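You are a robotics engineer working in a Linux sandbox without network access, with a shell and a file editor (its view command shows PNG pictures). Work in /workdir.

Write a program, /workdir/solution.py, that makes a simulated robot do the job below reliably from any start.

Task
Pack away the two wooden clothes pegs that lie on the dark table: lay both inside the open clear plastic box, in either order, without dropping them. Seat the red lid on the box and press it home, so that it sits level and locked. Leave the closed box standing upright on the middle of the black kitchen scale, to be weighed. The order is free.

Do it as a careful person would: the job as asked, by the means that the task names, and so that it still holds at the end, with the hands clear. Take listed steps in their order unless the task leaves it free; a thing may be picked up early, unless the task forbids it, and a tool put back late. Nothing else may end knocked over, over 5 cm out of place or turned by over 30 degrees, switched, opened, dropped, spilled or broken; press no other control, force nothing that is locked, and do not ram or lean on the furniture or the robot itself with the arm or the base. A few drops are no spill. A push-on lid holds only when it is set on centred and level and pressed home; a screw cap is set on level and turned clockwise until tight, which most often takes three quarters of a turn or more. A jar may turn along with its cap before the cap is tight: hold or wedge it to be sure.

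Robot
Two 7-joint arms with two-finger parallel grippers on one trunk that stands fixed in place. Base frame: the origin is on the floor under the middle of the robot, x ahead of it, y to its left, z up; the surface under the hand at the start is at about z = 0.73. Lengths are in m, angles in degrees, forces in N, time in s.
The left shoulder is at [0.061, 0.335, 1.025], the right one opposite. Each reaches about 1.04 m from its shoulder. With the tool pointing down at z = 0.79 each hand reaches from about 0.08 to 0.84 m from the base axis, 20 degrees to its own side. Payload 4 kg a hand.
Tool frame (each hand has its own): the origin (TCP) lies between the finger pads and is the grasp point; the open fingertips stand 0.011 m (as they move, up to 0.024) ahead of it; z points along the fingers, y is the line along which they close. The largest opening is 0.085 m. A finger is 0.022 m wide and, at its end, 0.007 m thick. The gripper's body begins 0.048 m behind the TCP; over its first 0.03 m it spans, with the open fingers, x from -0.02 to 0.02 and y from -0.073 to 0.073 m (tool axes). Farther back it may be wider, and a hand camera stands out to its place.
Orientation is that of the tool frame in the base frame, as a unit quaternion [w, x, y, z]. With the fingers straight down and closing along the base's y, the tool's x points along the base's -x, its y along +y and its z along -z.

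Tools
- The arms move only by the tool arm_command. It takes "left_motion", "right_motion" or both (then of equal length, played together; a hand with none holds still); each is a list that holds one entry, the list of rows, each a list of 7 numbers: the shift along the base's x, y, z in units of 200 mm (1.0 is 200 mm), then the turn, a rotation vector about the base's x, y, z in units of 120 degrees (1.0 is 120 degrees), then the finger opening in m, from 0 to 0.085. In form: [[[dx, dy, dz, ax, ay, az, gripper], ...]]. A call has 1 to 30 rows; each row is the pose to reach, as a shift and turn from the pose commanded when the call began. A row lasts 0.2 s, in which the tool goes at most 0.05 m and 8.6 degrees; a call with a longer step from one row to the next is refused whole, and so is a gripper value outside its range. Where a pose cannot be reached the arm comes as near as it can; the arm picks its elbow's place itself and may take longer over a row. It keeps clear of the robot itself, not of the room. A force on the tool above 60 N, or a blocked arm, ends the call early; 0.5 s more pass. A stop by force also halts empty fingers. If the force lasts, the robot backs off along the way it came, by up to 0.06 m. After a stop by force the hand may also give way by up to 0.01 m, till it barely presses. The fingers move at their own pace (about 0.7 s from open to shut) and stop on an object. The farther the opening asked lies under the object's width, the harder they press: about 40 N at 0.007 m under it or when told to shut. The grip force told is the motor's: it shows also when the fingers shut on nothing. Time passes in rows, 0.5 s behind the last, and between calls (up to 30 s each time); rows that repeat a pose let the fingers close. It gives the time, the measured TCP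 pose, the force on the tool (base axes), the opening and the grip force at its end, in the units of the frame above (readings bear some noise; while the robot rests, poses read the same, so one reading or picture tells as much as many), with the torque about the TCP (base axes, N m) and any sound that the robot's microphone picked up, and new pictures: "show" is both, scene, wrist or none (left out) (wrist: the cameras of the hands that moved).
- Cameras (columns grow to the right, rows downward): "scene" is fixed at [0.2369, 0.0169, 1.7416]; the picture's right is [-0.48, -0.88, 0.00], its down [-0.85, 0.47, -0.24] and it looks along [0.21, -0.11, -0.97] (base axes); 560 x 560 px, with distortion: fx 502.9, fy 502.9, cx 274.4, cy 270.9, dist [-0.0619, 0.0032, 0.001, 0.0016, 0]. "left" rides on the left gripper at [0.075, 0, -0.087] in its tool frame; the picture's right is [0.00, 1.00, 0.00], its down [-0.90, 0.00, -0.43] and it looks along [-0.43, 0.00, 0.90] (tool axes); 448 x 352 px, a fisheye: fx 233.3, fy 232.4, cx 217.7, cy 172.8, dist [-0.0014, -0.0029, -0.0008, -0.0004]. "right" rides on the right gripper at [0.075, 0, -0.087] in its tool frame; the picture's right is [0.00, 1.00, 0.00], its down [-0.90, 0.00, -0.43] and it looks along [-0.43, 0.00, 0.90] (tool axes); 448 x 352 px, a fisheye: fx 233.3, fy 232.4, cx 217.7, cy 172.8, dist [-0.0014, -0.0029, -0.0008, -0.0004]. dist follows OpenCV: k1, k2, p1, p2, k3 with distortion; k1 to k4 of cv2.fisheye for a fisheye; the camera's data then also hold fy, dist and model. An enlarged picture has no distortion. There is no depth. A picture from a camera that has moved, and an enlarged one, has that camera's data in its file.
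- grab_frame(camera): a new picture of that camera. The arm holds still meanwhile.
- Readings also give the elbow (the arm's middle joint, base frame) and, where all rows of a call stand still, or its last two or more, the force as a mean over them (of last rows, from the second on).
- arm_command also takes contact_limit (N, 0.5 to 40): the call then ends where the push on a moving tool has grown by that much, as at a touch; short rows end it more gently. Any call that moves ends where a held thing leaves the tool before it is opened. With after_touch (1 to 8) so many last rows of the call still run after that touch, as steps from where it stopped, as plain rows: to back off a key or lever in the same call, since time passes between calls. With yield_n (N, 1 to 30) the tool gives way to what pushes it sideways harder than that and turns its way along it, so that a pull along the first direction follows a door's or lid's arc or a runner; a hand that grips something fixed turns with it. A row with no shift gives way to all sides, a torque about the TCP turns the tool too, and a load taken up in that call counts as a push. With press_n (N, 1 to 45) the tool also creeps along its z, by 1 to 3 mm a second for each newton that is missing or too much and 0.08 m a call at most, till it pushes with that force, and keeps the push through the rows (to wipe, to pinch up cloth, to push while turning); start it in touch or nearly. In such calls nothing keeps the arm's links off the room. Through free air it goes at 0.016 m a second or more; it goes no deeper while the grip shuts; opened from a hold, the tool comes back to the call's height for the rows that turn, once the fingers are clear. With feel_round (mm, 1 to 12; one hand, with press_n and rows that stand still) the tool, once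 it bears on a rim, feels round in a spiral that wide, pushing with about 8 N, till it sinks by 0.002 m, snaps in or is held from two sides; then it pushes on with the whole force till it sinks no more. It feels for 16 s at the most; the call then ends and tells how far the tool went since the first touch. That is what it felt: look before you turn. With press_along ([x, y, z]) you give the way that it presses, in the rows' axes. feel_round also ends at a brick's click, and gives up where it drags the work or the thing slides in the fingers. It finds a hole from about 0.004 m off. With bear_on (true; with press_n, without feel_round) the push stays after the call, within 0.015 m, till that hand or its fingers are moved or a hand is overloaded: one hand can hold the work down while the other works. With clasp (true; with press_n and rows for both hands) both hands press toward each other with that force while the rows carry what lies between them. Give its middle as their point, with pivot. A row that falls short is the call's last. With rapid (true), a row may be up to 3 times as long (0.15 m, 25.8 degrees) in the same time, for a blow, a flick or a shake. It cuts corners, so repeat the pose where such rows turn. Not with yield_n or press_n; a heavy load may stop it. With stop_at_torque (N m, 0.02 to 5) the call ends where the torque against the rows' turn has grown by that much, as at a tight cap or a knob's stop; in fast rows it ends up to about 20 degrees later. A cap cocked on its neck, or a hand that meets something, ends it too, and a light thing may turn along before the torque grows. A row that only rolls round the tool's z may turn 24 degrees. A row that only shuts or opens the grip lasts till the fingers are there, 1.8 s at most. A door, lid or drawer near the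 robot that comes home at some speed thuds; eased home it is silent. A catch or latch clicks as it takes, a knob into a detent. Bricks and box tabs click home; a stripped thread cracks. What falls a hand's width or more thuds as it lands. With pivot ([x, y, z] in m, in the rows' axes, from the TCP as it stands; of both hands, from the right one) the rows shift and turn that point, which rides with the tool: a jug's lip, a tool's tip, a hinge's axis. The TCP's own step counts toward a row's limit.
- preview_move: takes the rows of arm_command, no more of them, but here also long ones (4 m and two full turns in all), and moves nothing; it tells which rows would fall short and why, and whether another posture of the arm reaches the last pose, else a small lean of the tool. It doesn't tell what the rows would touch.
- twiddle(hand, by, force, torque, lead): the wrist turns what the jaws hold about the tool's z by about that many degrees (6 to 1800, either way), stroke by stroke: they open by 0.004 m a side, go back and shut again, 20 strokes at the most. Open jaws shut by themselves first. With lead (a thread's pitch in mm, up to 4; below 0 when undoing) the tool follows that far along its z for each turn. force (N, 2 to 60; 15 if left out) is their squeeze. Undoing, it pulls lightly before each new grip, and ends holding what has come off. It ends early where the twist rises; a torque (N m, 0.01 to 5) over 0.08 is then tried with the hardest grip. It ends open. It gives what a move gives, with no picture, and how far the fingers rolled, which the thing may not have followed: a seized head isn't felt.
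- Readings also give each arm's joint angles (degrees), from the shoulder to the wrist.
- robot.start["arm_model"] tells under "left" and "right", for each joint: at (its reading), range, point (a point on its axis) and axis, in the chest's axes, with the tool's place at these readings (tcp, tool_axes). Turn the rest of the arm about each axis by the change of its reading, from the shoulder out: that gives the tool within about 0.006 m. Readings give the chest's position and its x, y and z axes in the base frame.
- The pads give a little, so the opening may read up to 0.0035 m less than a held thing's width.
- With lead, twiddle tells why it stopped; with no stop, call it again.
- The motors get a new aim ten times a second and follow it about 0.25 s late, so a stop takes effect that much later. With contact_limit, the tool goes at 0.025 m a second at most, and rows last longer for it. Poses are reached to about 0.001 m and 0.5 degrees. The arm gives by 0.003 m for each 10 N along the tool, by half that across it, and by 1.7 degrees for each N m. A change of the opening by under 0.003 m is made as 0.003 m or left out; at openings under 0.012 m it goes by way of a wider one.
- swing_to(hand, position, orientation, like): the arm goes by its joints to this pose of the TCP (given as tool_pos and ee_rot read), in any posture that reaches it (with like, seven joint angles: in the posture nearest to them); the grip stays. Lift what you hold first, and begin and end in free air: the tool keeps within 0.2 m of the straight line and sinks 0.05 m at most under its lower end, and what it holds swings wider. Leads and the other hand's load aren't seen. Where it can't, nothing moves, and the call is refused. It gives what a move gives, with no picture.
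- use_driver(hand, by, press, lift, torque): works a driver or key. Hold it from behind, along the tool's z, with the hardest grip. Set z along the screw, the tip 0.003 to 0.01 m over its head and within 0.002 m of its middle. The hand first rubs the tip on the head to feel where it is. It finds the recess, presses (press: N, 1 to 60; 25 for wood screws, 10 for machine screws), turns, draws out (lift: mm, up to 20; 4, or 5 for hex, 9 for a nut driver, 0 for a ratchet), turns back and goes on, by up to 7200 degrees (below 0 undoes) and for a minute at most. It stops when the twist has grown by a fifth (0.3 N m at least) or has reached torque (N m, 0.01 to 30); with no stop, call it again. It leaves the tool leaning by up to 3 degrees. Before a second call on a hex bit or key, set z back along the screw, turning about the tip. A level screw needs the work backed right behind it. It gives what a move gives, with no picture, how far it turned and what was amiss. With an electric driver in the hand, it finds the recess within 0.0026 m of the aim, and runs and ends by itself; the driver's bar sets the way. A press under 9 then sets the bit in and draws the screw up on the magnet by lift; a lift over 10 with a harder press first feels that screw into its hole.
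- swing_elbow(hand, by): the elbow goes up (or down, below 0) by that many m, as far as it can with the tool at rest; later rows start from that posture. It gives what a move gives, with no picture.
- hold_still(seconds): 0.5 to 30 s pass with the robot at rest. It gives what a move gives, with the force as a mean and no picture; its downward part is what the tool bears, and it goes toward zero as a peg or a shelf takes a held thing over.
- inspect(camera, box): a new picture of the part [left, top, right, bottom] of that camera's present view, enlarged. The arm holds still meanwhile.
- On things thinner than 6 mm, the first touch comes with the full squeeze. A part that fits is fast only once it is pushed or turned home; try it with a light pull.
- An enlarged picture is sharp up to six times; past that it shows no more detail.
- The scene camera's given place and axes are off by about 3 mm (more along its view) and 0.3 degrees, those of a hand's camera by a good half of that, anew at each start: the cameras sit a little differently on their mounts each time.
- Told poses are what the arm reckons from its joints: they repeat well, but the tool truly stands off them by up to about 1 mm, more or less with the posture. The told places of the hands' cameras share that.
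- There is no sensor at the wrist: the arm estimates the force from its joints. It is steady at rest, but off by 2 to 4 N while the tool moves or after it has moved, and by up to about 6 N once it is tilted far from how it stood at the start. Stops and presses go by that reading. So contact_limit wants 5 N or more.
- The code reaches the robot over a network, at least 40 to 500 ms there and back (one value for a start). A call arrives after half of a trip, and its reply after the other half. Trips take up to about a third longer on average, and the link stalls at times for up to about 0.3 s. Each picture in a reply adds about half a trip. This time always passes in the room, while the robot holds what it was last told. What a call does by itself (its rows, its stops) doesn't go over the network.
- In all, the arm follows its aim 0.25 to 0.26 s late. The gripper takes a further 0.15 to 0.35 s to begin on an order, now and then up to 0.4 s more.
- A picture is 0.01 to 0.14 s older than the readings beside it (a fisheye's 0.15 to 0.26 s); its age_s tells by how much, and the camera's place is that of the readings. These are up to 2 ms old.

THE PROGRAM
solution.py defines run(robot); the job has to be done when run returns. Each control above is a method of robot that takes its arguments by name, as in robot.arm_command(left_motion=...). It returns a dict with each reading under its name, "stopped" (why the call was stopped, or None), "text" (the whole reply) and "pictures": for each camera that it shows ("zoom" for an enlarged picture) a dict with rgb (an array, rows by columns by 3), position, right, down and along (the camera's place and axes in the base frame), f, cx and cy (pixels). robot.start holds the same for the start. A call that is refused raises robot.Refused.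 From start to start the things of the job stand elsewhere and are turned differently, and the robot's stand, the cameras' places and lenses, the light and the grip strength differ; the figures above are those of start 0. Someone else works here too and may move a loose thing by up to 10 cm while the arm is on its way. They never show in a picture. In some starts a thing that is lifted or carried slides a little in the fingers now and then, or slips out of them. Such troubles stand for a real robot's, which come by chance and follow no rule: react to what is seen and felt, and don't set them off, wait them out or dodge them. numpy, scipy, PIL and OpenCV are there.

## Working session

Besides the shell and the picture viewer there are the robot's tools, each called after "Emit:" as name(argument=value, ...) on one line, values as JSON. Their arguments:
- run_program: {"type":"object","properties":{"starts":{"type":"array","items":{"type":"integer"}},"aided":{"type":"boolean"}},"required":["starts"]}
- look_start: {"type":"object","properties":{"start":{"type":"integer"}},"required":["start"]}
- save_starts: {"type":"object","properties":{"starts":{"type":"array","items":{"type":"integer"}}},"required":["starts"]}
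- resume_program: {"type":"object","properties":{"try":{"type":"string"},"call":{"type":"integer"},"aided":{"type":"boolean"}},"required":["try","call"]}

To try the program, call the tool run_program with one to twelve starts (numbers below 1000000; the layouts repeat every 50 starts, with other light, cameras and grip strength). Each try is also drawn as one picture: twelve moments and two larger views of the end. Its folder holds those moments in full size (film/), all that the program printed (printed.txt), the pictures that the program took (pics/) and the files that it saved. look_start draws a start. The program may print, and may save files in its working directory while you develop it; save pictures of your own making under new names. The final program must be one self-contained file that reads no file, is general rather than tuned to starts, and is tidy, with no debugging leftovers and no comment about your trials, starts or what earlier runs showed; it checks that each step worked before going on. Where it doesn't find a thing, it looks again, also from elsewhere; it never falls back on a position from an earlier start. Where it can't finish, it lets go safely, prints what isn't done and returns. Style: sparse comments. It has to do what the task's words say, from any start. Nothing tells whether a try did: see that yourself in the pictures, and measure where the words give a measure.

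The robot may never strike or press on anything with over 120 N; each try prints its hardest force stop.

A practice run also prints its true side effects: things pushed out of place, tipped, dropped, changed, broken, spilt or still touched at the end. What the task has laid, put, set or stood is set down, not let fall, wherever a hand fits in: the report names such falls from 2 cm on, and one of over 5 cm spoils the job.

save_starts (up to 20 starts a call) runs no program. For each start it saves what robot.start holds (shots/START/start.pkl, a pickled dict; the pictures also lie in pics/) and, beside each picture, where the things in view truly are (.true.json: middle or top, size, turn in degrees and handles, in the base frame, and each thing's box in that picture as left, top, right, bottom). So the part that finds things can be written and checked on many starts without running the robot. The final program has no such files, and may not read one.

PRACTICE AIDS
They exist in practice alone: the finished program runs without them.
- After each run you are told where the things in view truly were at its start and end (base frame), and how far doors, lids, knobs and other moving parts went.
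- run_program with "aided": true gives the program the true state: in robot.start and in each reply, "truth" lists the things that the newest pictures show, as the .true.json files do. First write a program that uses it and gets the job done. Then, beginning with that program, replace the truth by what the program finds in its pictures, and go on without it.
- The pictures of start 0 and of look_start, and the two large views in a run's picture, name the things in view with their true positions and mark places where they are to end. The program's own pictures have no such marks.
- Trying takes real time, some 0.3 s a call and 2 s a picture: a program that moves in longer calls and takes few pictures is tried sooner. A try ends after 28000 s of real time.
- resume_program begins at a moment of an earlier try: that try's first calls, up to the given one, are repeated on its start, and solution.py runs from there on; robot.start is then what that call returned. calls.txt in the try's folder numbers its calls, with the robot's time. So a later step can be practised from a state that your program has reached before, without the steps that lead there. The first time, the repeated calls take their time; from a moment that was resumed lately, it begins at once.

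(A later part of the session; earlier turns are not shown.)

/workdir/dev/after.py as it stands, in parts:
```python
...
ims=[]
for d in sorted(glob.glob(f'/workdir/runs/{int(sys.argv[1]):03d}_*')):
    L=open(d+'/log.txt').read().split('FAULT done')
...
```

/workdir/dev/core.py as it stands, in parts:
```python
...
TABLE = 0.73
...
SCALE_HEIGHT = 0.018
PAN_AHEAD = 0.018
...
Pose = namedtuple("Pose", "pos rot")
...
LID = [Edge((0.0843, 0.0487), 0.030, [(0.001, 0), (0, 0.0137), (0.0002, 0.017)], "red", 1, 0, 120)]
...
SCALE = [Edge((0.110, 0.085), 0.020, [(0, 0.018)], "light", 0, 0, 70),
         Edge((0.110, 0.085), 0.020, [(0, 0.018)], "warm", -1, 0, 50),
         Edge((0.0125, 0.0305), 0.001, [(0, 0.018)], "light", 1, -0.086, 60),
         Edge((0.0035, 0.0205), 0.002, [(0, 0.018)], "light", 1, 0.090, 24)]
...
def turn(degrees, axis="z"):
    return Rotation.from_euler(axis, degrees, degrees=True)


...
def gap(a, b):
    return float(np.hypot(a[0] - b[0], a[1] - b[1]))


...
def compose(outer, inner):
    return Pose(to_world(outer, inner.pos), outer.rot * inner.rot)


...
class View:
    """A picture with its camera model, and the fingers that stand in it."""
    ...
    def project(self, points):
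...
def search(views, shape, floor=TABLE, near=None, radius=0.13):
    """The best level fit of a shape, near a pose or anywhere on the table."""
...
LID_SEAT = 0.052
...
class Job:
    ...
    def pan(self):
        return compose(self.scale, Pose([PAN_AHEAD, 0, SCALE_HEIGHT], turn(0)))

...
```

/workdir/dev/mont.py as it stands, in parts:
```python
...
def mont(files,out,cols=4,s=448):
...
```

Emit:
run_program(starts=[201,257,313,369,425,481,537,593,649,704])

```text
start 201: the program ran to its end; ended at 317 s after 186 calls; force stops 0; side effects: none; picture: runs/040_start201/film.png
truly, at the start (base frame, m): clothes peg middle [0.36, -0.086, 0.735], turned -165.0 degrees; kit box middle [0.569, -0.237, 0.76], turned 43.0 degrees; clothes peg middle [0.581, -0.375, 0.735], turned -76.0 degrees; kitchen scale pan top [0.42, 0.03, 0.748], turned -90.0 degrees; white spray button middle [0.612, -0.455, 0.839], slid to -0.0 (shut 0.0, open 0.005); white spray head middle [0.612, -0.455, 0.807], turned 70.0 degrees; pink spray button middle [0.682, -0.482, 0.837], slid to -0.0 (shut 0.0, open 0.005); kitchen scale middle [0.402, 0.03, 0.739], turned -90.0 degrees; kitchen scale tare button middle [0.316, -0.025, 0.749], slid to -0.0 (shut 0.0, open 0.002); white-topped spray bottle middle [0.612, -0.455, 0.777], turned 70.0 degrees; pink spray head middle [0.682, -0.482, 0.805], turned -140.0 degrees; purple spray button middle [0.739, -0.473, 0.837], slid to -0.0 (shut 0.0, open 0.005); purple spray head middle [0.739, -0.473, 0.805], turned -30.0 degrees; pink-topped spray bottle middle [0.682, -0.482, 0.776], turned -140.0 degrees; lid middle [0.36, 0.23, 0.738], turned 180.0 degrees; purple-topped spray bottle middle [0.739, -0.473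, 0.776], turned -30.0 degrees
truly, at the end (base frame, m): clothes peg middle [0.438, 0.029, 0.757], turned -132.0 degrees; kit box middle [0.42, 0.03, 0.778], turned 0.0 degrees; clothes peg middle [0.403, 0.031, 0.757], turned -132.0 degrees; kitchen scale pan top [0.42, 0.03, 0.748], turned -90.0 degrees; blue spray button middle [0.522, 0.35, 0.837], slid to -0.0 (shut 0.0, open 0.005); blue spray head middle [0.522, 0.35, 0.805], turned 0.0 degrees; white spray button middle [0.612, -0.455, 0.839], slid to -0.0 (shut 0.0, open 0.005); white spray head middle [0.612, -0.455, 0.807], turned 70.0 degrees; blue-topped spray bottle middle [0.522, 0.35, 0.776], turned 0.0 degrees; white-topped spray bottle middle [0.612, -0.455, 0.777], turned 70.0 degrees; dip tube of the white head middle [0.612, -0.451, 0.756], turned to -0.1 degrees (shut -32.0, open 32.0); pink spray button middle [0.682, -0.482, 0.837], slid to -0.0 (shut 0.0, open 0.005); pink spray head middle [0.682, -0.482, 0.805], turned -140.0 degrees; sponge middle [0.64, 0.52, 0.746]; green-topped spray bottle middle [0.632, 0.37, 0.777], turned -120.0 degrees; dip tube of the green head middle [0.631, 0.366, 0.756], turned to -0.1 degrees (shut -32.0, open 32.0)
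truly, parts that move: white spray button slides from 0 (shut) to 5 (open) mm: -0 at the start, -0 to -0 on the way, -0 at the end; pink spray button slides from 0 (shut) to 5 (open) mm: -0 at the start, -0 to -0 on the way, -0 at the end; kitchen scale tare button slides from 0 (shut) to 2 (open) mm: -0 at the start, -0 to -0 on the way, -0 at the end; purple spray button slides from 0 (shut) to 5 (open) mm: -0 at the start, -0 to -0 on the way, -0 at the end; blue spray button slides from 0 (shut) to 5 (open) mm: -0 at the start, -0 to -0 on the way, -0 at the end; dip tube of the white head turns from -32 (shut) to 32 (open) degrees: -0.1 at the start, -0.1 to -0.1 on the way, -0.1 at the end; dip tube of the green head turns from -32 (shut) to 32 (open) degrees: -0.1 at the start, -0.1 to -0.1 on the way, -0.1 at the end; dip tube of the blue head turns from -32 (shut) to 32 (open) degrees: -0.1 at the start, -0.1 to -0.1 on the way, -0.1 at the end
Setback: a thing is not where it was
Done.

start 257: the program ran to its end; ended at 357 s after 195 calls; force stops 0; side effects: none; picture: runs/040_start257/film.png
truly, at the start (base frame, m): clothes peg middle [0.52, -0.067, 0.735], turned -102.0 degrees; kit box middle [0.412, -0.324, 0.76], turned 13.0 degrees; clothes peg middle [0.804, -0.086, 0.735], turned 98.0 degrees; kitchen scale pan top [0.546, 0.08, 0.748], turned -90.0 degrees; white spray button middle [0.562, -0.405, 0.839], slid to -0.0 (shut 0.0, open 0.005); white spray head middle [0.562, -0.405, 0.807], turned 70.0 degrees; pink spray button middle [0.632, -0.432, 0.837], slid to -0.0 (shut 0.0, open 0.005); pink spray head middle [0.632, -0.432, 0.805], turned -140.0 degrees; white-topped spray bottle middle [0.562, -0.405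, 0.777], turned 70.0 degrees; purple spray button middle [0.689, -0.423, 0.837], slid to -0.0 (shut 0.0, open 0.005); kitchen scale middle [0.528, 0.08, 0.739], turned -90.0 degrees; purple spray head middle [0.689, -0.423, 0.805], turned -30.0 degrees; kitchen scale tare button middle [0.442, 0.025, 0.749], slid to -0.0 (shut 0.0, open 0.002); pink-topped spray bottle middle [0.632, -0.432, 0.776], turned -140.0 degrees; purple-topped spray bottle middle [0.689, -0.423, 0.776], turned -30.0 degrees; flip lid of the solution bottle middle [0.794, -0.439, 0.893], turned to -0.0 degrees (shut 0.0, open 150.0)
truly, at the end (base frame, m): clothes peg middle [0.53, 0.082, 0.757], turned -132.0 degrees; kit box middle [0.548, 0.08, 0.778], turned -2.0 degrees; clothes peg middle [0.566, 0.08, 0.757], turned 46.0 degrees; kitchen scale pan top [0.546, 0.08, 0.748], turned -90.0 degrees; white spray button middle [0.562, -0.405, 0.839], slid to -0.0 (shut 0.0, open 0.005); white spray head middle [0.562, -0.405, 0.807], turned 70.0 degrees; pink spray button middle [0.632, -0.432, 0.837], slid to -0.0 (shut 0.0, open 0.005); white-topped spray bottle middle [0.562, -0.405, 0.777], turned 70.0 degrees; pink spray head middle [0.632, -0.432, 0.805], turned -140.0 degrees; blue spray button middle [0.648, 0.4, 0.837], slid to -0.0 (shut 0.0, open 0.005); sponge middle [0.59, 0.57, 0.746]; blue spray head middle [0.648, 0.4, 0.805], turned 0.0 degrees; pink-topped spray bottle middle [0.632, -0.432, 0.776], turned -140.0 degrees; purple spray button middle [0.689, -0.423, 0.837], slid to -0.0 (shut 0.0, open 0.005); purple spray head middle [0.689, -0.423, 0.805], turned -30.0 degrees; dip tube of the pink head middle [0.635, -0.43, 0.756], turned to -0.1 degrees (shut -32.0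, open 32.0)
truly, parts that move: white spray button slides from 0 (shut) to 5 (open) mm: -0 at the start, -0 to -0 on the way, -0 at the end; pink spray button slides from 0 (shut) to 5 (open) mm: -0 at the start, -0 to -0 on the way, -0 at the end; purple spray button slides from 0 (shut) to 5 (open) mm: -0 at the start, -0 to -0 on the way, -0 at the end; kitchen scale tare button slides from 0 (shut) to 2 (open) mm: -0 at the start, -0 to -0 on the way, -0 at the end; flip lid of the solution bottle turns from 0 (shut) to 150 (open) degrees: -0 at the start, -0 to -0 on the way, -0 at the end; blue spray button slides from 0 (shut) to 5 (open) mm: -0 at the start, -0 to -0 on the way, -0 at the end; green spray button slides from 0 (shut) to 5 (open) mm: -0 at the start, -0 to -0 on the way, -0 at the end; dip tube of the green head turns from -32 (shut) to 32 (open) degrees: -0.1 at the start, -0.1 to -0.1 on the way, -0.1 at the end
Done.

start 313: the program ran to its end; ended at 383 s after 215 calls; force stops 0; side effects: none; picture: runs/040_start313/film.png
truly, at the start (base frame, m): clothes peg middle [0.643, 0.08, 0.735], turned 134.0 degrees; kit box middle [0.697, -0.153, 0.76], turned 21.0 degrees; clothes peg middle [0.809, 0.051, 0.735], turned 37.0 degrees; kitchen scale pan top [0.477, 0.08, 0.748], turned -90.0 degrees; white spray button middle [0.612, -0.405, 0.839], slid to -0.0 (shut 0.0, open 0.005); white spray head middle [0.612, -0.405, 0.807], turned 70.0 degrees; lid middle [0.36, 0.28, 0.738], turned 180.0 degrees; blue spray button middle [0.579, 0.4, 0.837], slid to -0.0 (shut 0.0, open 0.005); kitchen scale middle [0.459, 0.08, 0.739], turned -90.0 degrees; pink spray button middle [0.682, -0.432, 0.837], slid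 to -0.0 (shut 0.0, open 0.005); white-topped spray bottle middle [0.612, -0.405, 0.777], turned 70.0 degrees; blue spray head middle [0.579, 0.4, 0.805], turned 0.0 degrees; pink spray head middle [0.682, -0.432, 0.805], turned -140.0 degrees; dip tube of the white head middle [0.612, -0.401, 0.756], turned to -0.1 degrees (shut -32.0, open 32.0); kitchen scale tare button middle [0.373, 0.025, 0.749], slid to -0.0 (shut 0.0, open 0.002); purple spray button middle [0.739, -0.423, 0.837], slid to -0.0 (shut 0.0, open 0.005)
truly, at the end (base frame, m): clothes peg middle [0.461, 0.082, 0.757], turned -132.0 degrees; kit box middle [0.478, 0.08, 0.778], turned 0.0 degrees; clothes peg middle [0.497, 0.081, 0.757], turned 48.0 degrees; kitchen scale pan top [0.477, 0.08, 0.748], turned -90.0 degrees; blue spray button middle [0.579, 0.4, 0.837], slid to -0.0 (shut 0.0, open 0.005); white spray button middle [0.612, -0.405, 0.839], slid to -0.0 (shut 0.0, open 0.005); blue spray head middle [0.579, 0.4, 0.805], turned 0.0 degrees; white spray head middle [0.612, -0.405, 0.807], turned 70.0 degrees; blue-topped spray bottle middle [0.579, 0.4, 0.776], turned 0.0 degrees; white-topped spray bottle middle [0.612, -0.405, 0.777], turned 70.0 degrees; dip tube of the white head middle [0.612, -0.401, 0.756], turned to -0.1 degrees (shut -32.0, open 32.0); pink spray button middle [0.682, -0.432, 0.837], slid to -0.0 (shut 0.0, open 0.005); pink spray head middle [0.682, -0.432, 0.805], turned -140.0 degrees; green spray button middle [0.689, 0.42, 0.839], slid to -0.0 (shut 0.0, open 0.005); green spray head middle [0.689, 0.42, 0.807], turned -120.0 degrees; sponge middle [0.64, 0.57, 0.746]
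truly, parts that move: white spray button slides from 0 (shut) to 5 (open) mm: -0 at the start, -0 to -0 on the way, -0 at the end; blue spray button slides from 0 (shut) to 5 (open) mm: -0 at the start, -0 to -0 on the way, -0 at the end; pink spray button slides from 0 (shut) to 5 (open) mm: -0 at the start, -0 to -0 on the way, -0 at the end; dip tube of the white head turns from -32 (shut) to 32 (open) degrees: -0.1 at the start, -0.1 to -0.1 on the way, -0.1 at the end; kitchen scale tare button slides from 0 (shut) to 2 (open) mm: -0 at the start, -0 to -0 on the way, -0 at the end; purple spray button slides from 0 (shut) to 5 (open) mm: -0 at the start, -0 to -0 on the way, -0 at the end; green spray button slides from 0 (shut) to 5 (open) mm: -0 at the start, -0 to -0 on the way, -0 at the end; dip tube of the green head turns from -32 (shut) to 32 (open) degrees: -0.1 at the start, -0.1 to -0.1 on the way, -0.1 at the end
Setback: a thing is not where it was
Done.

start 369: the program ran to its end; ended at 375 s after 198 calls; force stops 0; side effects: none; picture: runs/040_start369/film.png
truly, at the start (base frame, m): clothes peg middle [0.705, -0.07, 0.735], turned -165.0 degrees; kit box middle [0.559, -0.257, 0.76], turned -139.0 degrees; clothes peg middle [0.921, -0.214, 0.735], turned -161.0 degrees; kitchen scale pan top [0.59, 0.08, 0.748], turned -90.0 degrees; kitchen scale tare button middle [0.486, 0.025, 0.749], slid to -0.0 (shut 0.0, open 0.002); kitchen scale middle [0.572, 0.08, 0.739], turned -90.0 degrees; white spray button middle [0.612, -0.405, 0.839], slid to -0.0 (shut 0.0, open 0.005); white spray head middle [0.612, -0.405, 0.807], turned 70.0 degrees; pink spray button middle [0.682, -0.432, 0.837], slid to -0.0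 (shut 0.0, open 0.005); white-topped spray bottle middle [0.612, -0.405, 0.777], turned 70.0 degrees; pink spray head middle [0.682, -0.432, 0.805], turned -140.0 degrees; dip tube of the white head middle [0.612, -0.401, 0.756], turned to -0.1 degrees (shut -32.0, open 32.0); lid middle [0.36, 0.28, 0.738], turned 180.0 degrees; blue spray button middle [0.692, 0.4, 0.837], slid to -0.0 (shut 0.0, open 0.005); purple spray button middle [0.739, -0.423, 0.837], slid to -0.0 (shut 0.0, open 0.005); blue spray head middle [0.692, 0.4, 0.805], turned 0.0 degrees
truly, at the end (base frame, m): clothes peg middle [0.608, 0.079, 0.757], turned -131.0 degrees; kit box middle [0.59, 0.079, 0.778], turned -179.0 degrees; clothes peg middle [0.575, 0.081, 0.757], turned -131.0 degrees; kitchen scale pan top [0.59, 0.08, 0.748], turned -90.0 degrees; white spray button middle [0.612, -0.405, 0.839], slid to -0.0 (shut 0.0, open 0.005); white spray head middle [0.612, -0.405, 0.807], turned 70.0 degrees; white-topped spray bottle middle [0.612, -0.405, 0.777], turned 70.0 degrees; dip tube of the white head middle [0.612, -0.401, 0.756], turned to -0.1 degrees (shut -32.0, open 32.0); pink spray button middle [0.682, -0.432, 0.837], slid to -0.0 (shut 0.0, open 0.005); pink spray head middle [0.682, -0.432, 0.805], turned -140.0 degrees; blue spray button middle [0.692, 0.4, 0.837], slid to -0.0 (shut 0.0, open 0.005); blue spray head middle [0.692, 0.4, 0.805], turned 0.0 degrees; pink-topped spray bottle middle [0.682, -0.432, 0.776], turned -140.0 degrees; purple spray button middle [0.739, -0.423, 0.837], slid to -0.0 (shut 0.0, open 0.005); dip tube of the pink head middle [0.685, -0.43, 0.756], turned to -0.1 degrees (shut -32.0, open 32.0)
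truly, parts that move: kitchen scale tare button slides from 0 (shut) to 2 (open) mm: -0 at the start, -0 to -0 on the way, -0 at the end; white spray button slides from 0 (shut) to 5 (open) mm: -0 at the start, -0 to -0 on the way, -0 at the end; pink spray button slides from 0 (shut) to 5 (open) mm: -0 at the start, -0 to -0 on the way, -0 at the end; dip tube of the white head turns from -32 (shut) to 32 (open) degrees: -0.1 at the start, -0.1 to -0.1 on the way, -0.1 at the end; blue spray button slides from 0 (shut) to 5 (open) mm: -0 at the start, -0 to -0 on the way, -0 at the end; purple spray button slides from 0 (shut) to 5 (open) mm: -0 at the start, -0 to -0 on the way, -0 at the end; green spray button slides from 0 (shut) to 5 (open) mm: -0 at the start, -0 to -0 on the way, -0 at the end; dip tube of the pink head turns from -32 (shut) to 32 (open) degrees: -0.1 at the start, -0.1 to -0.1 on the way, -0.1 at the end
Done.

start 425: the program ran to its end; ended at 313 s after 170 calls; force stops 0; side effects: none; picture: runs/040_start425/film.png
truly, at the start (base frame, m): clothes peg middle [0.632, 0.133, 0.735], turned 29.0 degrees; kit box middle [0.494, -0.313, 0.76], turned 76.0 degrees; clothes peg middle [0.603, -0.013, 0.735], turned -48.0 degrees; kitchen scale pan top [0.446, 0.08, 0.748], turned -90.0 degrees; white spray button middle [0.612, -0.405, 0.839], slid to -0.0 (shut 0.0, open 0.005); blue spray button middle [0.548, 0.4, 0.837], slid to -0.0 (shut 0.0, open 0.005); kitchen scale middle [0.428, 0.08, 0.739], turned -90.0 degrees; blue spray head middle [0.548, 0.4, 0.805], turned 0.0 degrees; white spray head middle [0.612, -0.405, 0.807], turned 70.0 degrees; lid middle [0.36, 0.28, 0.738], turned 180.0 degrees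; green spray button middle [0.658, 0.42, 0.839], slid to -0.0 (shut 0.0, open 0.005); blue-topped spray bottle middle [0.548, 0.4, 0.776], turned 0.0 degrees; kitchen scale tare button middle [0.342, 0.025, 0.749], slid to -0.0 (shut 0.0, open 0.002); green spray head middle [0.658, 0.42, 0.807], turned -120.0 degrees; pink spray button middle [0.682, -0.432, 0.837], slid to -0.0 (shut 0.0, open 0.005); white-topped spray bottle middle [0.612, -0.405, 0.777], turned 70.0 degrees
truly, at the end (base frame, m): clothes peg middle [0.429, 0.081, 0.757], turned 47.0 degrees; kit box middle [0.447, 0.079, 0.778], turned -2.0 degrees; clothes peg middle [0.467, 0.08, 0.757], turned 46.0 degrees; kitchen scale pan top [0.446, 0.08, 0.748], turned -90.0 degrees; blue spray button middle [0.548, 0.4, 0.837], slid to -0.0 (shut 0.0, open 0.005); blue spray head middle [0.548, 0.4, 0.805], turned 0.0 degrees; white spray button middle [0.612, -0.405, 0.839], slid to -0.0 (shut 0.0, open 0.005); white spray head middle [0.612, -0.405, 0.807], turned 70.0 degrees; blue-topped spray bottle middle [0.548, 0.4, 0.776], turned 0.0 degrees; white-topped spray bottle middle [0.612, -0.405, 0.777], turned 70.0 degrees; dip tube of the white head middle [0.612, -0.401, 0.756], turned to -0.1 degrees (shut -32.0, open 32.0); pink spray button middle [0.682, -0.432, 0.837], slid to -0.0 (shut 0.0, open 0.005); pink spray head middle [0.682, -0.432, 0.805], turned -140.0 degrees; green-topped spray bottle middle [0.658, 0.42, 0.777], turned -120.0 degrees; pink-topped spray bottle middle [0.682, -0.432, 0.776], turned -140.0 degrees; purple spray button middle [0.739, -0.423, 0.837], slid to -0.0 (shut 0.0, open 0.005)
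truly, parts that move: white spray button slides from 0 (shut) to 5 (open) mm: -0 at the start, -0 to -0 on the way, -0 at the end; blue spray button slides from 0 (shut) to 5 (open) mm: -0 at the start, -0 to -0 on the way, -0 at the end; green spray button slides from 0 (shut) to 5 (open) mm: -0 at the start, -0 to -0 on the way, -0 at the end; kitchen scale tare button slides from 0 (shut) to 2 (open) mm: -0 at the start, -0 to -0 on the way, -0 at the end; pink spray button slides from 0 (shut) to 5 (open) mm: -0 at the start, -0 to -0 on the way, -0 at the end; dip tube of the white head turns from -32 (shut) to 32 (open) degrees: -0.1 at the start, -0.1 to -0.1 on the way, -0.1 at the end; dip tube of the green head turns from -32 (shut) to 32 (open) degrees: -0.1 at the start, -0.1 to -0.1 on the way, -0.1 at the end; dip tube of the blue head turns from -32 (shut) to 32 (open) degrees: -0.1 at the start, -0.1 to -0.1 on the way, -0.1 at the end
Done.

start 481: the program ran to its end; ended at 455 s after 217 calls; force stops 0; side effects: none; picture: runs/040_start481/film.png
truly, at the start (base frame, m): clothes peg middle [0.659, -0.256, 0.735], turned 96.0 degrees; kit box middle [0.542, -0.275, 0.76], turned -26.0 degrees; clothes peg middle [0.836, -0.06, 0.735], turned -30.0 degrees; kitchen scale pan top [0.468, -0.003, 0.748], turned -90.0 degrees; white spray button middle [0.562, -0.455, 0.839], slid to -0.0 (shut 0.0, open 0.005); white spray head middle [0.562, -0.455, 0.807], turned 70.0 degrees; blue spray button middle [0.57, 0.317, 0.837], slid to -0.0 (shut 0.0, open 0.005); kitchen scale middle [0.45, -0.003, 0.739], turned -90.0 degrees; blue spray head middle [0.57, 0.317, 0.805], turned 0.0 degrees; pink spray button middle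 [0.632, -0.482, 0.837], slid to -0.0 (shut 0.0, open 0.005); kitchen scale tare button middle [0.364, -0.058, 0.749], slid to -0.0 (shut 0.0, open 0.002); pink spray head middle [0.632, -0.482, 0.805], turned -140.0 degrees; white-topped spray bottle middle [0.562, -0.455, 0.777], turned 70.0 degrees; lid middle [0.31, 0.23, 0.738], turned 180.0 degrees; purple spray button middle [0.689, -0.473, 0.837], slid to -0.0 (shut 0.0, open 0.005); blue-topped spray bottle middle [0.57, 0.317, 0.776], turned 0.0 degrees
truly, at the end (base frame, m): clothes peg middle [0.447, -0.004, 0.757], turned 49.0 degrees; kit box middle [0.467, -0.003, 0.778], turned 0.0 degrees; clothes peg middle [0.486, -0.002, 0.757], turned 48.0 degrees; kitchen scale pan top [0.468, -0.003, 0.748], turned -90.0 degrees; white spray button middle [0.562, -0.455, 0.839], slid to -0.0 (shut 0.0, open 0.005); white spray head middle [0.562, -0.455, 0.807], turned 70.0 degrees; white-topped spray bottle middle [0.562, -0.455, 0.777], turned 70.0 degrees; pink spray button middle [0.632, -0.482, 0.837], slid to -0.0 (shut 0.0, open 0.005); blue spray button middle [0.57, 0.317, 0.837], slid to -0.0 (shut 0.0, open 0.005); pink spray head middle [0.632, -0.482, 0.805], turned -140.0 degrees; blue spray head middle [0.57, 0.317, 0.805], turned 0.0 degrees; sponge middle [0.59, 0.52, 0.746]; pink-topped spray bottle middle [0.632, -0.482, 0.776], turned -140.0 degrees; purple spray button middle [0.689, -0.473, 0.837], slid to -0.0 (shut 0.0, open 0.005); blue-topped spray bottle middle [0.57, 0.317, 0.776], turned 0.0 degrees; purple spray head middle [0.689, -0.473, 0.805], turned -30.0 degrees
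truly, parts that move: white spray button slides from 0 (shut) to 5 (open) mm: -0 at the start, -0 to -0 on the way, -0 at the end; blue spray button slides from 0 (shut) to 5 (open) mm: -0 at the start, -0 to -0 on the way, -0 at the end; pink spray button slides from 0 (shut) to 5 (open) mm: -0 at the start, -0 to -0 on the way, -0 at the end; kitchen scale tare button slides from 0 (shut) to 2 (open) mm: -0 at the start, -0 to -0 on the way, -0 at the end; purple spray button slides from 0 (shut) to 5 (open) mm: -0 at the start, -0 to -0 on the way, -0 at the end; green spray button slides from 0 (shut) to 5 (open) mm: -0 at the start, -0 to -0 on the way, -0 at the end; dip tube of the white head turns from -32 (shut) to 32 (open) degrees: -0.1 at the start, -0.1 to -0.1 on the way, -0.1 at the end; dip tube of the green head turns from -32 (shut) to 32 (open) degrees: -0.1 at the start, -0.1 to -0.1 on the way, -0.1 at the end
Setback: a thing is not where it was
Done.

start 537: the program ran to its end; ended at 369 s after 197 calls; force stops 0; side effects: none; picture: runs/040_start537/film.png
truly, at the start (base frame, m): clothes peg middle [0.942, 0.017, 0.735], turned -179.0 degrees; kit box middle [0.501, -0.187, 0.76], turned -72.0 degrees; clothes peg middle [0.683, -0.387, 0.735], turned 113.0 degrees; kitchen scale pan top [0.594, 0.03, 0.748], turned -90.0 degrees; white spray button middle [0.612, -0.455, 0.839], slid to -0.0 (shut 0.0, open 0.005); white spray head middle [0.612, -0.455, 0.807], turned 70.0 degrees; lid middle [0.36, 0.23, 0.738], turned 180.0 degrees; kitchen scale tare button middle [0.49, -0.025, 0.749], slid to -0.0 (shut 0.0, open 0.002); white-topped spray bottle middle [0.612, -0.455, 0.777], turned 70.0 degrees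; pink spray button middle [0.682, -0.482, 0.837], slid to -0.0 (shut 0.0, open 0.005); kitchen scale middle [0.576, 0.03, 0.739], turned -90.0 degrees; pink spray head middle [0.682, -0.482, 0.805], turned -140.0 degrees; purple spray button middle [0.739, -0.473, 0.837], slid to -0.0 (shut 0.0, open 0.005); blue spray button middle [0.696, 0.35, 0.837], slid to -0.0 (shut 0.0, open 0.005); purple spray head middle [0.739, -0.473, 0.805], turned -30.0 degrees; pink-topped spray bottle middle [0.682, -0.482, 0.776], turned -140.0 degrees
truly, at the end (base frame, m): clothes peg middle [0.579, 0.033, 0.757], turned -134.0 degrees; kit box middle [0.596, 0.03, 0.778], turned -1.0 degrees; clothes peg middle [0.613, 0.029, 0.757], turned 47.0 degrees; kitchen scale pan top [0.594, 0.03, 0.748], turned -90.0 degrees; white spray button middle [0.612, -0.455, 0.839], slid to -0.0 (shut 0.0, open 0.005); white spray head middle [0.612, -0.455, 0.807], turned 70.0 degrees; white-topped spray bottle middle [0.612, -0.455, 0.777], turned 70.0 degrees; dip tube of the white head middle [0.612, -0.451, 0.756], turned to -0.1 degrees (shut -32.0, open 32.0); pink spray button middle [0.682, -0.482, 0.837], slid to -0.0 (shut 0.0, open 0.005); pink spray head middle [0.682, -0.482, 0.805], turned -140.0 degrees; sponge middle [0.64, 0.52, 0.746]; blue spray button middle [0.696, 0.35, 0.837], slid to -0.0 (shut 0.0, open 0.005); pink-topped spray bottle middle [0.682, -0.482, 0.776], turned -140.0 degrees; blue spray head middle [0.696, 0.35, 0.805], turned 0.0 degrees; purple spray button middle [0.739, -0.473, 0.837], slid to -0.0 (shut 0.0, open 0.005); dip tube of the pink head middle [0.685, -0.48, 0.756], turned to -0.1 degrees (shut -32.0, open 32.0)
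truly, parts that move: white spray button slides from 0 (shut) to 5 (open) mm: -0 at the start, -0 to -0 on the way, -0 at the end; kitchen scale tare button slides from 0 (shut) to 2 (open) mm: -0 at the start, -0 to -0 on the way, -0 at the end; pink spray button slides from 0 (shut) to 5 (open) mm: -0 at the start, -0 to -0 on the way, -0 at the end; purple spray button slides from 0 (shut) to 5 (open) mm: -0 at the start, -0 to -0 on the way, -0 at the end; blue spray button slides from 0 (shut) to 5 (open) mm: -0 at the start, -0 to -0 on the way, -0 at the end; green spray button slides from 0 (shut) to 5 (open) mm: -0 at the start, -0 to -0 on the way, -0 at the end; dip tube of the white head turns from -32 (shut) to 32 (open) degrees: -0.1 at the start, -0.1 to -0.1 on the way, -0.1 at the end; dip tube of the green head turns from -32 (shut) to 32 (open) degrees: -0.1 at the start, -0.1 to -0.1 on the way, -0.1 at the end
Done.

start 593: the program ran to its end; ended at 355 s after 196 calls; force stops 0; side effects: none; picture: runs/040_start593/film.png
truly, at the start (base frame, m): clothes peg middle [0.891, -0.227, 0.735], turned 61.0 degrees; kit box middle [0.501, -0.334, 0.76], turned -52.0 degrees; clothes peg middle [0.779, -0.161, 0.735], turned -62.0 degrees; kitchen scale pan top [0.518, -0.055, 0.748], turned -90.0 degrees; white spray button middle [0.613, -0.505, 0.839], slid to -0.0 (shut 0.0, open 0.005); white spray head middle [0.613, -0.505, 0.807], turned 70.0 degrees; pink spray button middle [0.682, -0.531, 0.837], slid to -0.0 (shut 0.0, open 0.005); pink spray head middle [0.682, -0.531, 0.805], turned -140.0 degrees; white-topped spray bottle middle [0.613, -0.505, 0.777], turned 70.0 degrees; lid middle [0.36, 0.18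, 0.738], turned -180.0 degrees; kitchen scale tare button middle [0.414, -0.11, 0.749], slid to -0.0 (shut 0.0, open 0.002); dip tube of the white head middle [0.612, -0.501, 0.756], turned to -0.1 degrees (shut -32.0, open 32.0); kitchen scale middle [0.5, -0.055, 0.739], turned -90.0 degrees; purple spray button middle [0.739, -0.523, 0.837], slid to -0.0 (shut 0.0, open 0.005); purple spray head middle [0.739, -0.523, 0.805], turned -30.0 degrees; pink-topped spray bottle middle [0.682, -0.531, 0.776], turned -140.0 degrees
truly, at the end (base frame, m): clothes peg middle [0.536, -0.053, 0.757], turned 48.0 degrees; kit box middle [0.517, -0.053, 0.778], turned 0.0 degrees; clothes peg middle [0.498, -0.055, 0.757], turned 48.0 degrees; kitchen scale pan top [0.518, -0.055, 0.748], turned -90.0 degrees; white spray button middle [0.613, -0.505, 0.839], slid to -0.0 (shut 0.0, open 0.005); white spray head middle [0.613, -0.505, 0.807], turned 70.0 degrees; white-topped spray bottle middle [0.613, -0.505, 0.777], turned 70.0 degrees; dip tube of the white head middle [0.612, -0.501, 0.756], turned to -0.1 degrees (shut -32.0, open 32.0); pink spray button middle [0.682, -0.531, 0.837], slid to -0.0 (shut 0.0, open 0.005); pink spray head middle [0.682, -0.531, 0.805], turned -140.0 degrees; sponge middle [0.64, 0.47, 0.746]; blue spray button middle [0.62, 0.265, 0.837], slid to -0.0 (shut 0.0, open 0.005); blue spray head middle [0.62, 0.265, 0.805], turned 0.0 degrees; kitchen scale tare button middle [0.414, -0.11, 0.749], slid to -0.0 (shut 0.0, open 0.002); pink-topped spray bottle middle [0.682, -0.531, 0.776], turned -140.0 degrees
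truly, parts that move: white spray button slides from 0 (shut) to 5 (open) mm: -0 at the start, -0 to -0 on the way, -0 at the end; pink spray button slides from 0 (shut) to 5 (open) mm: -0 at the start, -0 to -0 on the way, -0 at the end; kitchen scale tare button slides from 0 (shut) to 2 (open) mm: -0 at the start, -0 to -0 on the way, -0 at the end; dip tube of the white head turns from -32 (shut) to 32 (open) degrees: -0.1 at the start, -0.1 to -0.1 on the way, -0.1 at the end; purple spray button slides from 0 (shut) to 5 (open) mm: -0 at the start, -0 to -0 on the way, -0 at the end; blue spray button slides from 0 (shut) to 5 (open) mm: -0 at the start, -0 to -0 on the way, -0 at the end; flip lid of the solution bottle turns from 0 (shut) to 150 (open) degrees: -0 at the start, -0 to -0 on the way, -0 at the end; green spray button slides from 0 (shut) to 5 (open) mm: -0 at the start, -0 to -0 on the way, -0 at the end
Done.

start 649: the program ran to its end; ended at 311 s after 167 calls; force stops 0; side effects: none; picture: runs/040_start649/film.png
truly, at the start (base frame, m): clothes peg middle [0.685, -0.196, 0.735], turned 4.0 degrees; kit box middle [0.55, -0.379, 0.76], turned -163.0 degrees; clothes peg middle [0.722, -0.285, 0.735], turned -17.0 degrees; kitchen scale pan top [0.634, -0.02, 0.748], turned -90.0 degrees; white spray button middle [0.663, -0.505, 0.839], slid to -0.0 (shut 0.0, open 0.005); kitchen scale tare button middle [0.53, -0.075, 0.749], slid to -0.0 (shut 0.0, open 0.002); white spray head middle [0.663, -0.505, 0.807], turned 70.0 degrees; lid middle [0.41, 0.18, 0.738], turned -180.0 degrees; pink spray button middle [0.732, -0.531, 0.837], slid to -0.0 (shut 0.0, open 0.005); kitchen scale middle [0.616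, -0.02, 0.739], turned -90.0 degrees; white-topped spray bottle middle [0.663, -0.505, 0.777], turned 70.0 degrees; pink spray head middle [0.732, -0.531, 0.805], turned -140.0 degrees; purple spray button middle [0.789, -0.523, 0.837], slid to -0.0 (shut 0.0, open 0.005); pink-topped spray bottle middle [0.732, -0.531, 0.776], turned -140.0 degrees; purple spray head middle [0.789, -0.523, 0.805], turned -30.0 degrees
truly, at the end (base frame, m): clothes peg middle [0.615, -0.018, 0.757], turned 47.0 degrees; kit box middle [0.634, -0.019, 0.778], turned 178.0 degrees; clothes peg middle [0.654, -0.019, 0.757], turned 46.0 degrees; kitchen scale pan top [0.634, -0.02, 0.748], turned -90.0 degrees; white spray button middle [0.663, -0.505, 0.839], slid to -0.0 (shut 0.0, open 0.005); white spray head middle [0.663, -0.505, 0.807], turned 70.0 degrees; white-topped spray bottle middle [0.663, -0.505, 0.777], turned 70.0 degrees; dip tube of the white head middle [0.662, -0.501, 0.756], turned to -0.1 degrees (shut -32.0, open 32.0); pink spray button middle [0.732, -0.531, 0.837], slid to -0.0 (shut 0.0, open 0.005)
truly, parts that move: white spray button slides from 0 (shut) to 5 (open) mm: -0 at the start, -0 to -0 on the way, -0 at the end; kitchen scale tare button slides from 0 (shut) to 2 (open) mm: -0 at the start, -0 to -0 on the way, -0 at the end; pink spray button slides from 0 (shut) to 5 (open) mm: -0 at the start, -0 to -0 on the way, -0 at the end; purple spray button slides from 0 (shut) to 5 (open) mm: -0 at the start, -0 to -0 on the way, -0 at the end; blue spray button slides from 0 (shut) to 5 (open) mm: -0 at the start, -0 to -0 on the way, -0 at the end; green spray button slides from 0 (shut) to 5 (open) mm: -0 at the start, -0 to -0 on the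 way, -0 at the end; dip tube of the white head turns from -32 (shut) to 32 (open) degrees: -0.1 at the start, -0.1 to -0.1 on the way, -0.1 at the end; dip tube of the green head turns from -32 (shut) to 32 (open) degrees: -0.1 at the start, -0.1 to -0.1 on the way, -0.1 at the end
Done.

start 704: the program ran to its end; ended at 394 s after 194 calls; force stops 0; side effects: none; picture: runs/040_start704/film.png
truly, at the start (base frame, m): clothes peg middle [0.831, 0.044, 0.735], turned 64.0 degrees; kit box middle [0.36, -0.274, 0.76], turned -86.0 degrees; clothes peg middle [0.585, -0.244, 0.735], turned 63.0 degrees; kitchen scale pan top [0.467, 0.03, 0.748], turned -90.0 degrees; white spray button middle [0.612, -0.455, 0.839], slid to -0.0 (shut 0.0, open 0.005); white spray head middle [0.612, -0.455, 0.807], turned 70.0 degrees; pink spray button middle [0.682, -0.482, 0.837], slid to -0.0 (shut 0.0, open 0.005); pink spray head middle [0.682, -0.482, 0.805], turned -140.0 degrees; white-topped spray bottle middle [0.612, -0.455, 0.777], turned 70.0 degrees; purple spray button middle [0.739, -0.473, 0.837], slid to -0.0 (shut 0.0, open 0.005); purple spray head middle [0.739, -0.473, 0.805], turned -30.0 degrees; pink-topped spray bottle middle [0.682, -0.482, 0.776], turned -140.0 degrees; purple-topped spray bottle middle [0.739, -0.473, 0.776], turned -30.0 degrees; blue spray button middle [0.569, 0.35, 0.837], slid to -0.0 (shut 0.0, open 0.005); flip lid of the solution bottle middle [0.844, -0.489, 0.893], turned to -0.0 degrees (shut 0.0, open 150.0); teal cap middle [0.844, -0.489, 0.883], turned 160.0 degrees
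truly, at the end (base frame, m): clothes peg middle [0.485, 0.031, 0.757], turned 48.0 degrees; kit box middle [0.467, 0.031, 0.778], turned 180.0 degrees; clothes peg middle [0.448, 0.032, 0.757], turned 49.0 degrees; kitchen scale pan top [0.467, 0.03, 0.748], turned -90.0 degrees; white spray button middle [0.612, -0.455, 0.839], slid to -0.0 (shut 0.0, open 0.005); blue spray button middle [0.569, 0.35, 0.837], slid to -0.0 (shut 0.0, open 0.005); white spray head middle [0.612, -0.455, 0.807], turned 70.0 degrees; blue spray head middle [0.569, 0.35, 0.805], turned 0.0 degrees; white-topped spray bottle middle [0.612, -0.455, 0.777], turned 70.0 degrees; blue-topped spray bottle middle [0.569, 0.35, 0.776], turned 0.0 degrees; dip tube of the white head middle [0.612, -0.451, 0.756], turned to -0.1 degrees (shut -32.0, open 32.0); pink spray button middle [0.682, -0.482, 0.837], slid to -0.0 (shut 0.0, open 0.005); pink spray head middle [0.682, -0.482, 0.805], turned -140.0 degrees; sponge middle [0.64, 0.52, 0.746]; pink-topped spray bottle middle [0.682, -0.482, 0.776], turned -140.0 degrees; purple spray button middle [0.739, -0.473, 0.837], slid to -0.0 (shut 0.0, open 0.005)
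truly, parts that move: white spray button slides from 0 (shut) to 5 (open) mm: -0 at the start, -0 to -0 on the way, -0 at the end; pink spray button slides from 0 (shut) to 5 (open) mm: -0 at the start, -0 to -0 on the way, -0 at the end; purple spray button slides from 0 (shut) to 5 (open) mm: -0 at the start, -0 to -0 on the way, -0 at the end; blue spray button slides from 0 (shut) to 5 (open) mm: -0 at the start, -0 to -0 on the way, -0 at the end; flip lid of the solution bottle turns from 0 (shut) to 150 (open) degrees: -0 at the start, -0 to -0 on the way, -0 at the end; kitchen scale tare button slides from 0 (shut) to 2 (open) mm: -0 at the start, -0 to -0 on the way, -0 at the end; dip tube of the white head turns from -32 (shut) to 32 (open) degrees: -0.1 at the start, -0.1 to -0.1 on the way, -0.1 at the end; dip tube of the green head turns from -32 (shut) to 32 (open) degrees: -0.1 at the start, -0.1 to -0.1 on the way, -0.1 at the end
Done.
```

```bash
cd /workdir; ls runs/040_start201 runs/040_start201/film; ls runs/040_start201/pics | tail -8; tail -22 runs/040_start201/calls.txt | cut -c1-200; for s in 201 257 313 369 425 481 537 593 649 704; do echo $s $(grep -c -i -E "snap|click" runs/040_start$s/calls.txt) $(grep -c -i thud runs/040_start$s/calls.txt); done; cat dev/mont.py
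```

```text
runs/040_start201:
calls.txt
film
film.png
pics
printed.txt
solution.py

runs/040_start201/film:
00_0s.png
01_23s.png
02_47s.png
03_59s.png
04_81s.png
05_107s.png
06_135s.png
07_172s.png
08_203s.png
09_233s.png
10_292s.png
11_317s.png
205_scene.json
205_scene.png
208_left.json
208_left.png
211_left.json
211_left.png
219_scene.json
219_scene.png
165 281.1 s arm_command
166 282.1 s hold_still
167 282.2 s grab_frame
168 284.3 s arm_command
169 285.8 s arm_command
170 286.9 s arm_command
171 288.3 s arm_command
172 292.1 s arm_command
173 292.1 s grab_frame
174 299.2 s arm_command
175 300.3 s hold_still
176 300.3 s grab_frame
177 301.5 s arm_command
178 302.6 s hold_still
179 302.6 s grab_frame
180 305.0 s arm_command
181 307.7 s arm_command
182 309.0 s arm_command
183 311.9 s arm_command
184 313.1 s arm_command
185 316.9 s arm_command
186 316.9 s grab_frame
201 0 0
257 0 0
313 0 0
369 0 0
425 0 0
481 0 0
537 0 0
593 0 0
649 0 0
704 0 0
import sys,cv2,numpy as np,glob
def mont(files,out,cols=4,s=448):
    ims=[]
    for f in files:
        im=cv2.imread(f) if isinstance(f,str) else f
        k=s/max(im.shape[:2]); im=cv2.resize(im,None,fx=k,fy=k,interpolation=cv2.INTER_AREA if k<1 else cv2.INTER_CUBIC)
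        c=np.zeros((s,s,3),np.uint8); c[:im.shape[0],:im.shape[1]]=im[:s,:s]
        if isinstance(f,str): cv2.putText(c,f.split('/')[-1],(3,12),0,0.45,(0,255,255),1)
        ims.append(c)
    while len(ims)%cols: ims.append(np.zeros((s,s,3),np.uint8))
    cv2.imwrite(out,np.vstack([np.hstack(ims[i:i+cols]) for i in range(0,len(ims),cols)]))
if __name__=='__main__':
    mont(sys.argv[3:],'/workdir/dev/m.png',int(sys.argv[1]),int(sys.argv[2]))
```

View /workdir/runs/040_start201/film.png

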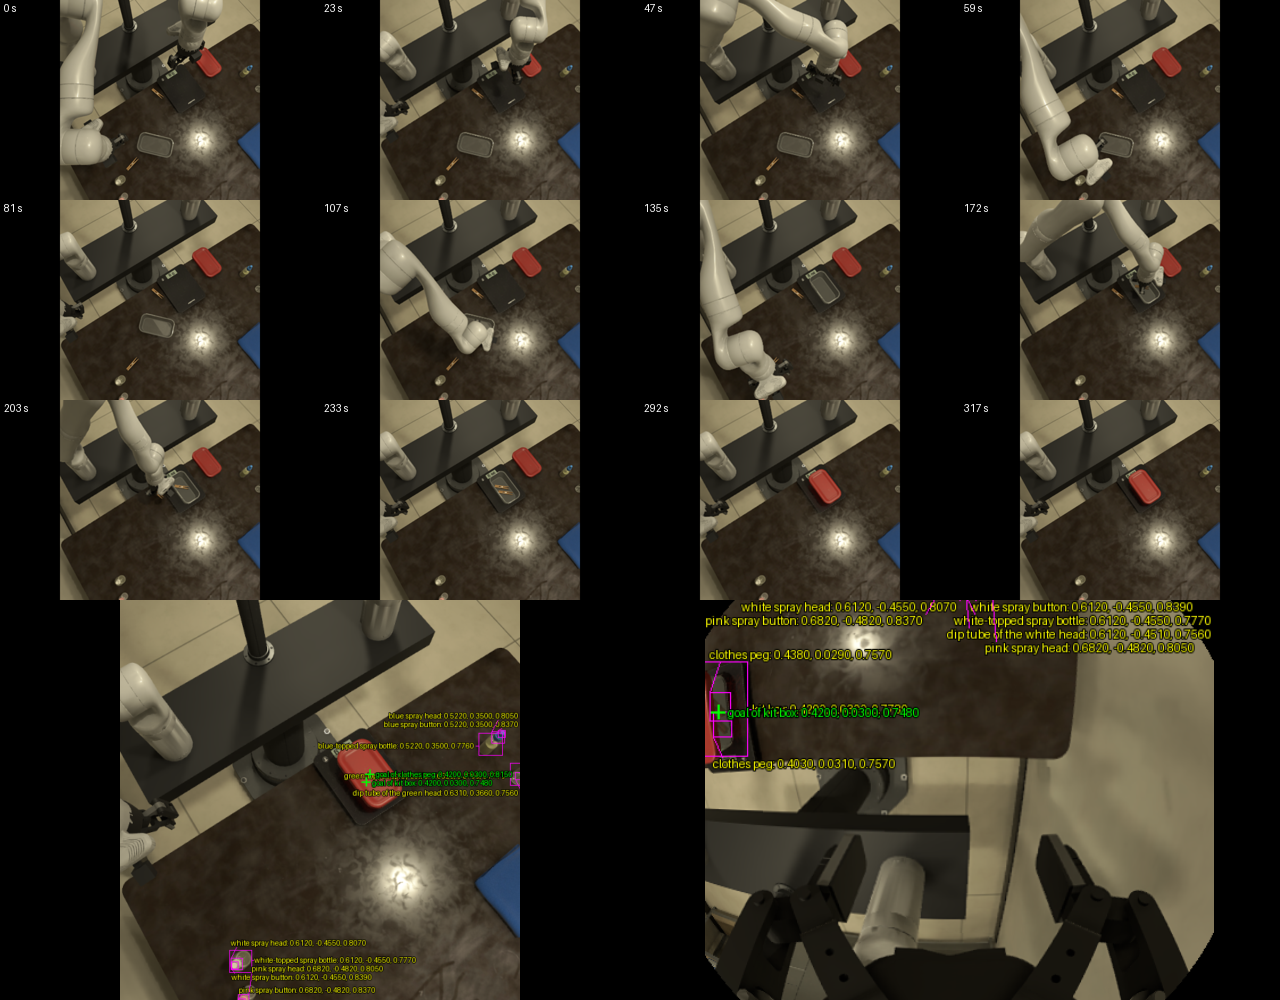

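```bash
cd /workdir/dev; cat > endcheck.py <<'EOF'
import sys,glob,json,cv2,numpy as np
from core import *
from mont import mont
def load(f):
    d=json.load(open(f[:-4]+'.json')); d['rgb']=cv2.imread(f)[...,::-1]
    if 'f' not in d: d['f']=d['fx']
    return View(d)
ims=[]
for run in sorted(glob.glob(f'/workdir/runs/{int(sys.argv[1]):03d}_*')):
    fs=sorted(glob.glob(run+'/pics/*_scene.png'))
    v=load(fs[-1])
    sc=search([v],SCALE); pan=compose(sc,Pose([PAN_AHEAD,0,SCALE_HEIGHT],turn(0)))
    lid=search([v],LID,TABLE+SCALE_HEIGHT+LID_SEAT,pan)
    print(run[-12:],'scale q %.2f lid q %.2f off pan %.1f mm'%(sc.quality,lid.quality,1000*gap(lid.pos,pan.pos)))
    c=v.project(lid.pos).astype(int)
    im=cv2.imread(fs[-1])[c[1]-85:c[1]+65,c[0]-80:c[0]+70]
    im=cv2.resize(im,(300,300),interpolation=cv2.INTER_CUBIC); cv2.putText(im,run.split('start')[1],(3,15),0,0.5,(0,255,255),1)
    ims.append(im)
mont(ims,'/workdir/dev/ends.png',5,300)
EOF
python3 endcheck.py 40; python3 mont.py 5 320 $(ls ../runs/040_start313/pics/*_scene.png | sed -n 2,6p) $(ls ../runs/040_start481/pics/*_scene.png | sed -n 2,6p); ls ../runs/040_start313/pics/*_scene.png ../runs/040_start481/pics/*_scene.png | xargs -n1 basename | tr '\n' ' '
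```

```text
040_start201 scale q 0.80 lid q 1.00 off pan 1.1 mm
040_start257 scale q 0.67 lid q 1.00 off pan 0.2 mm
040_start313 scale q 0.81 lid q 0.98 off pan 2.7 mm
040_start369 scale q 0.83 lid q 1.00 off pan 1.6 mm
040_start425 scale q 0.74 lid q 0.95 off pan 2.3 mm
040_start481 scale q 0.67 lid q 1.00 off pan 0.8 mm
040_start537 scale q 0.61 lid q 0.99 off pan 2.2 mm
040_start593 scale q 0.69 lid q 1.00 off pan 2.6 mm
040_start649 scale q 0.60 lid q 1.00 off pan 0.2 mm
040_start704 scale q 0.74 lid q 1.00 off pan 2.8 mm
000_scene.png 007_scene.png 028_scene.png 051_scene.png 086_scene.png 126_scene.png 158_scene.png 195_scene.png 236_scene.png 250_scene.png 000_scene.png 009_scene.png 030_scene.png 067_scene.png 091_scene.png 129_scene.png 161_scene.png 200_scene.png 241_scene.png 255_scene.png 
```

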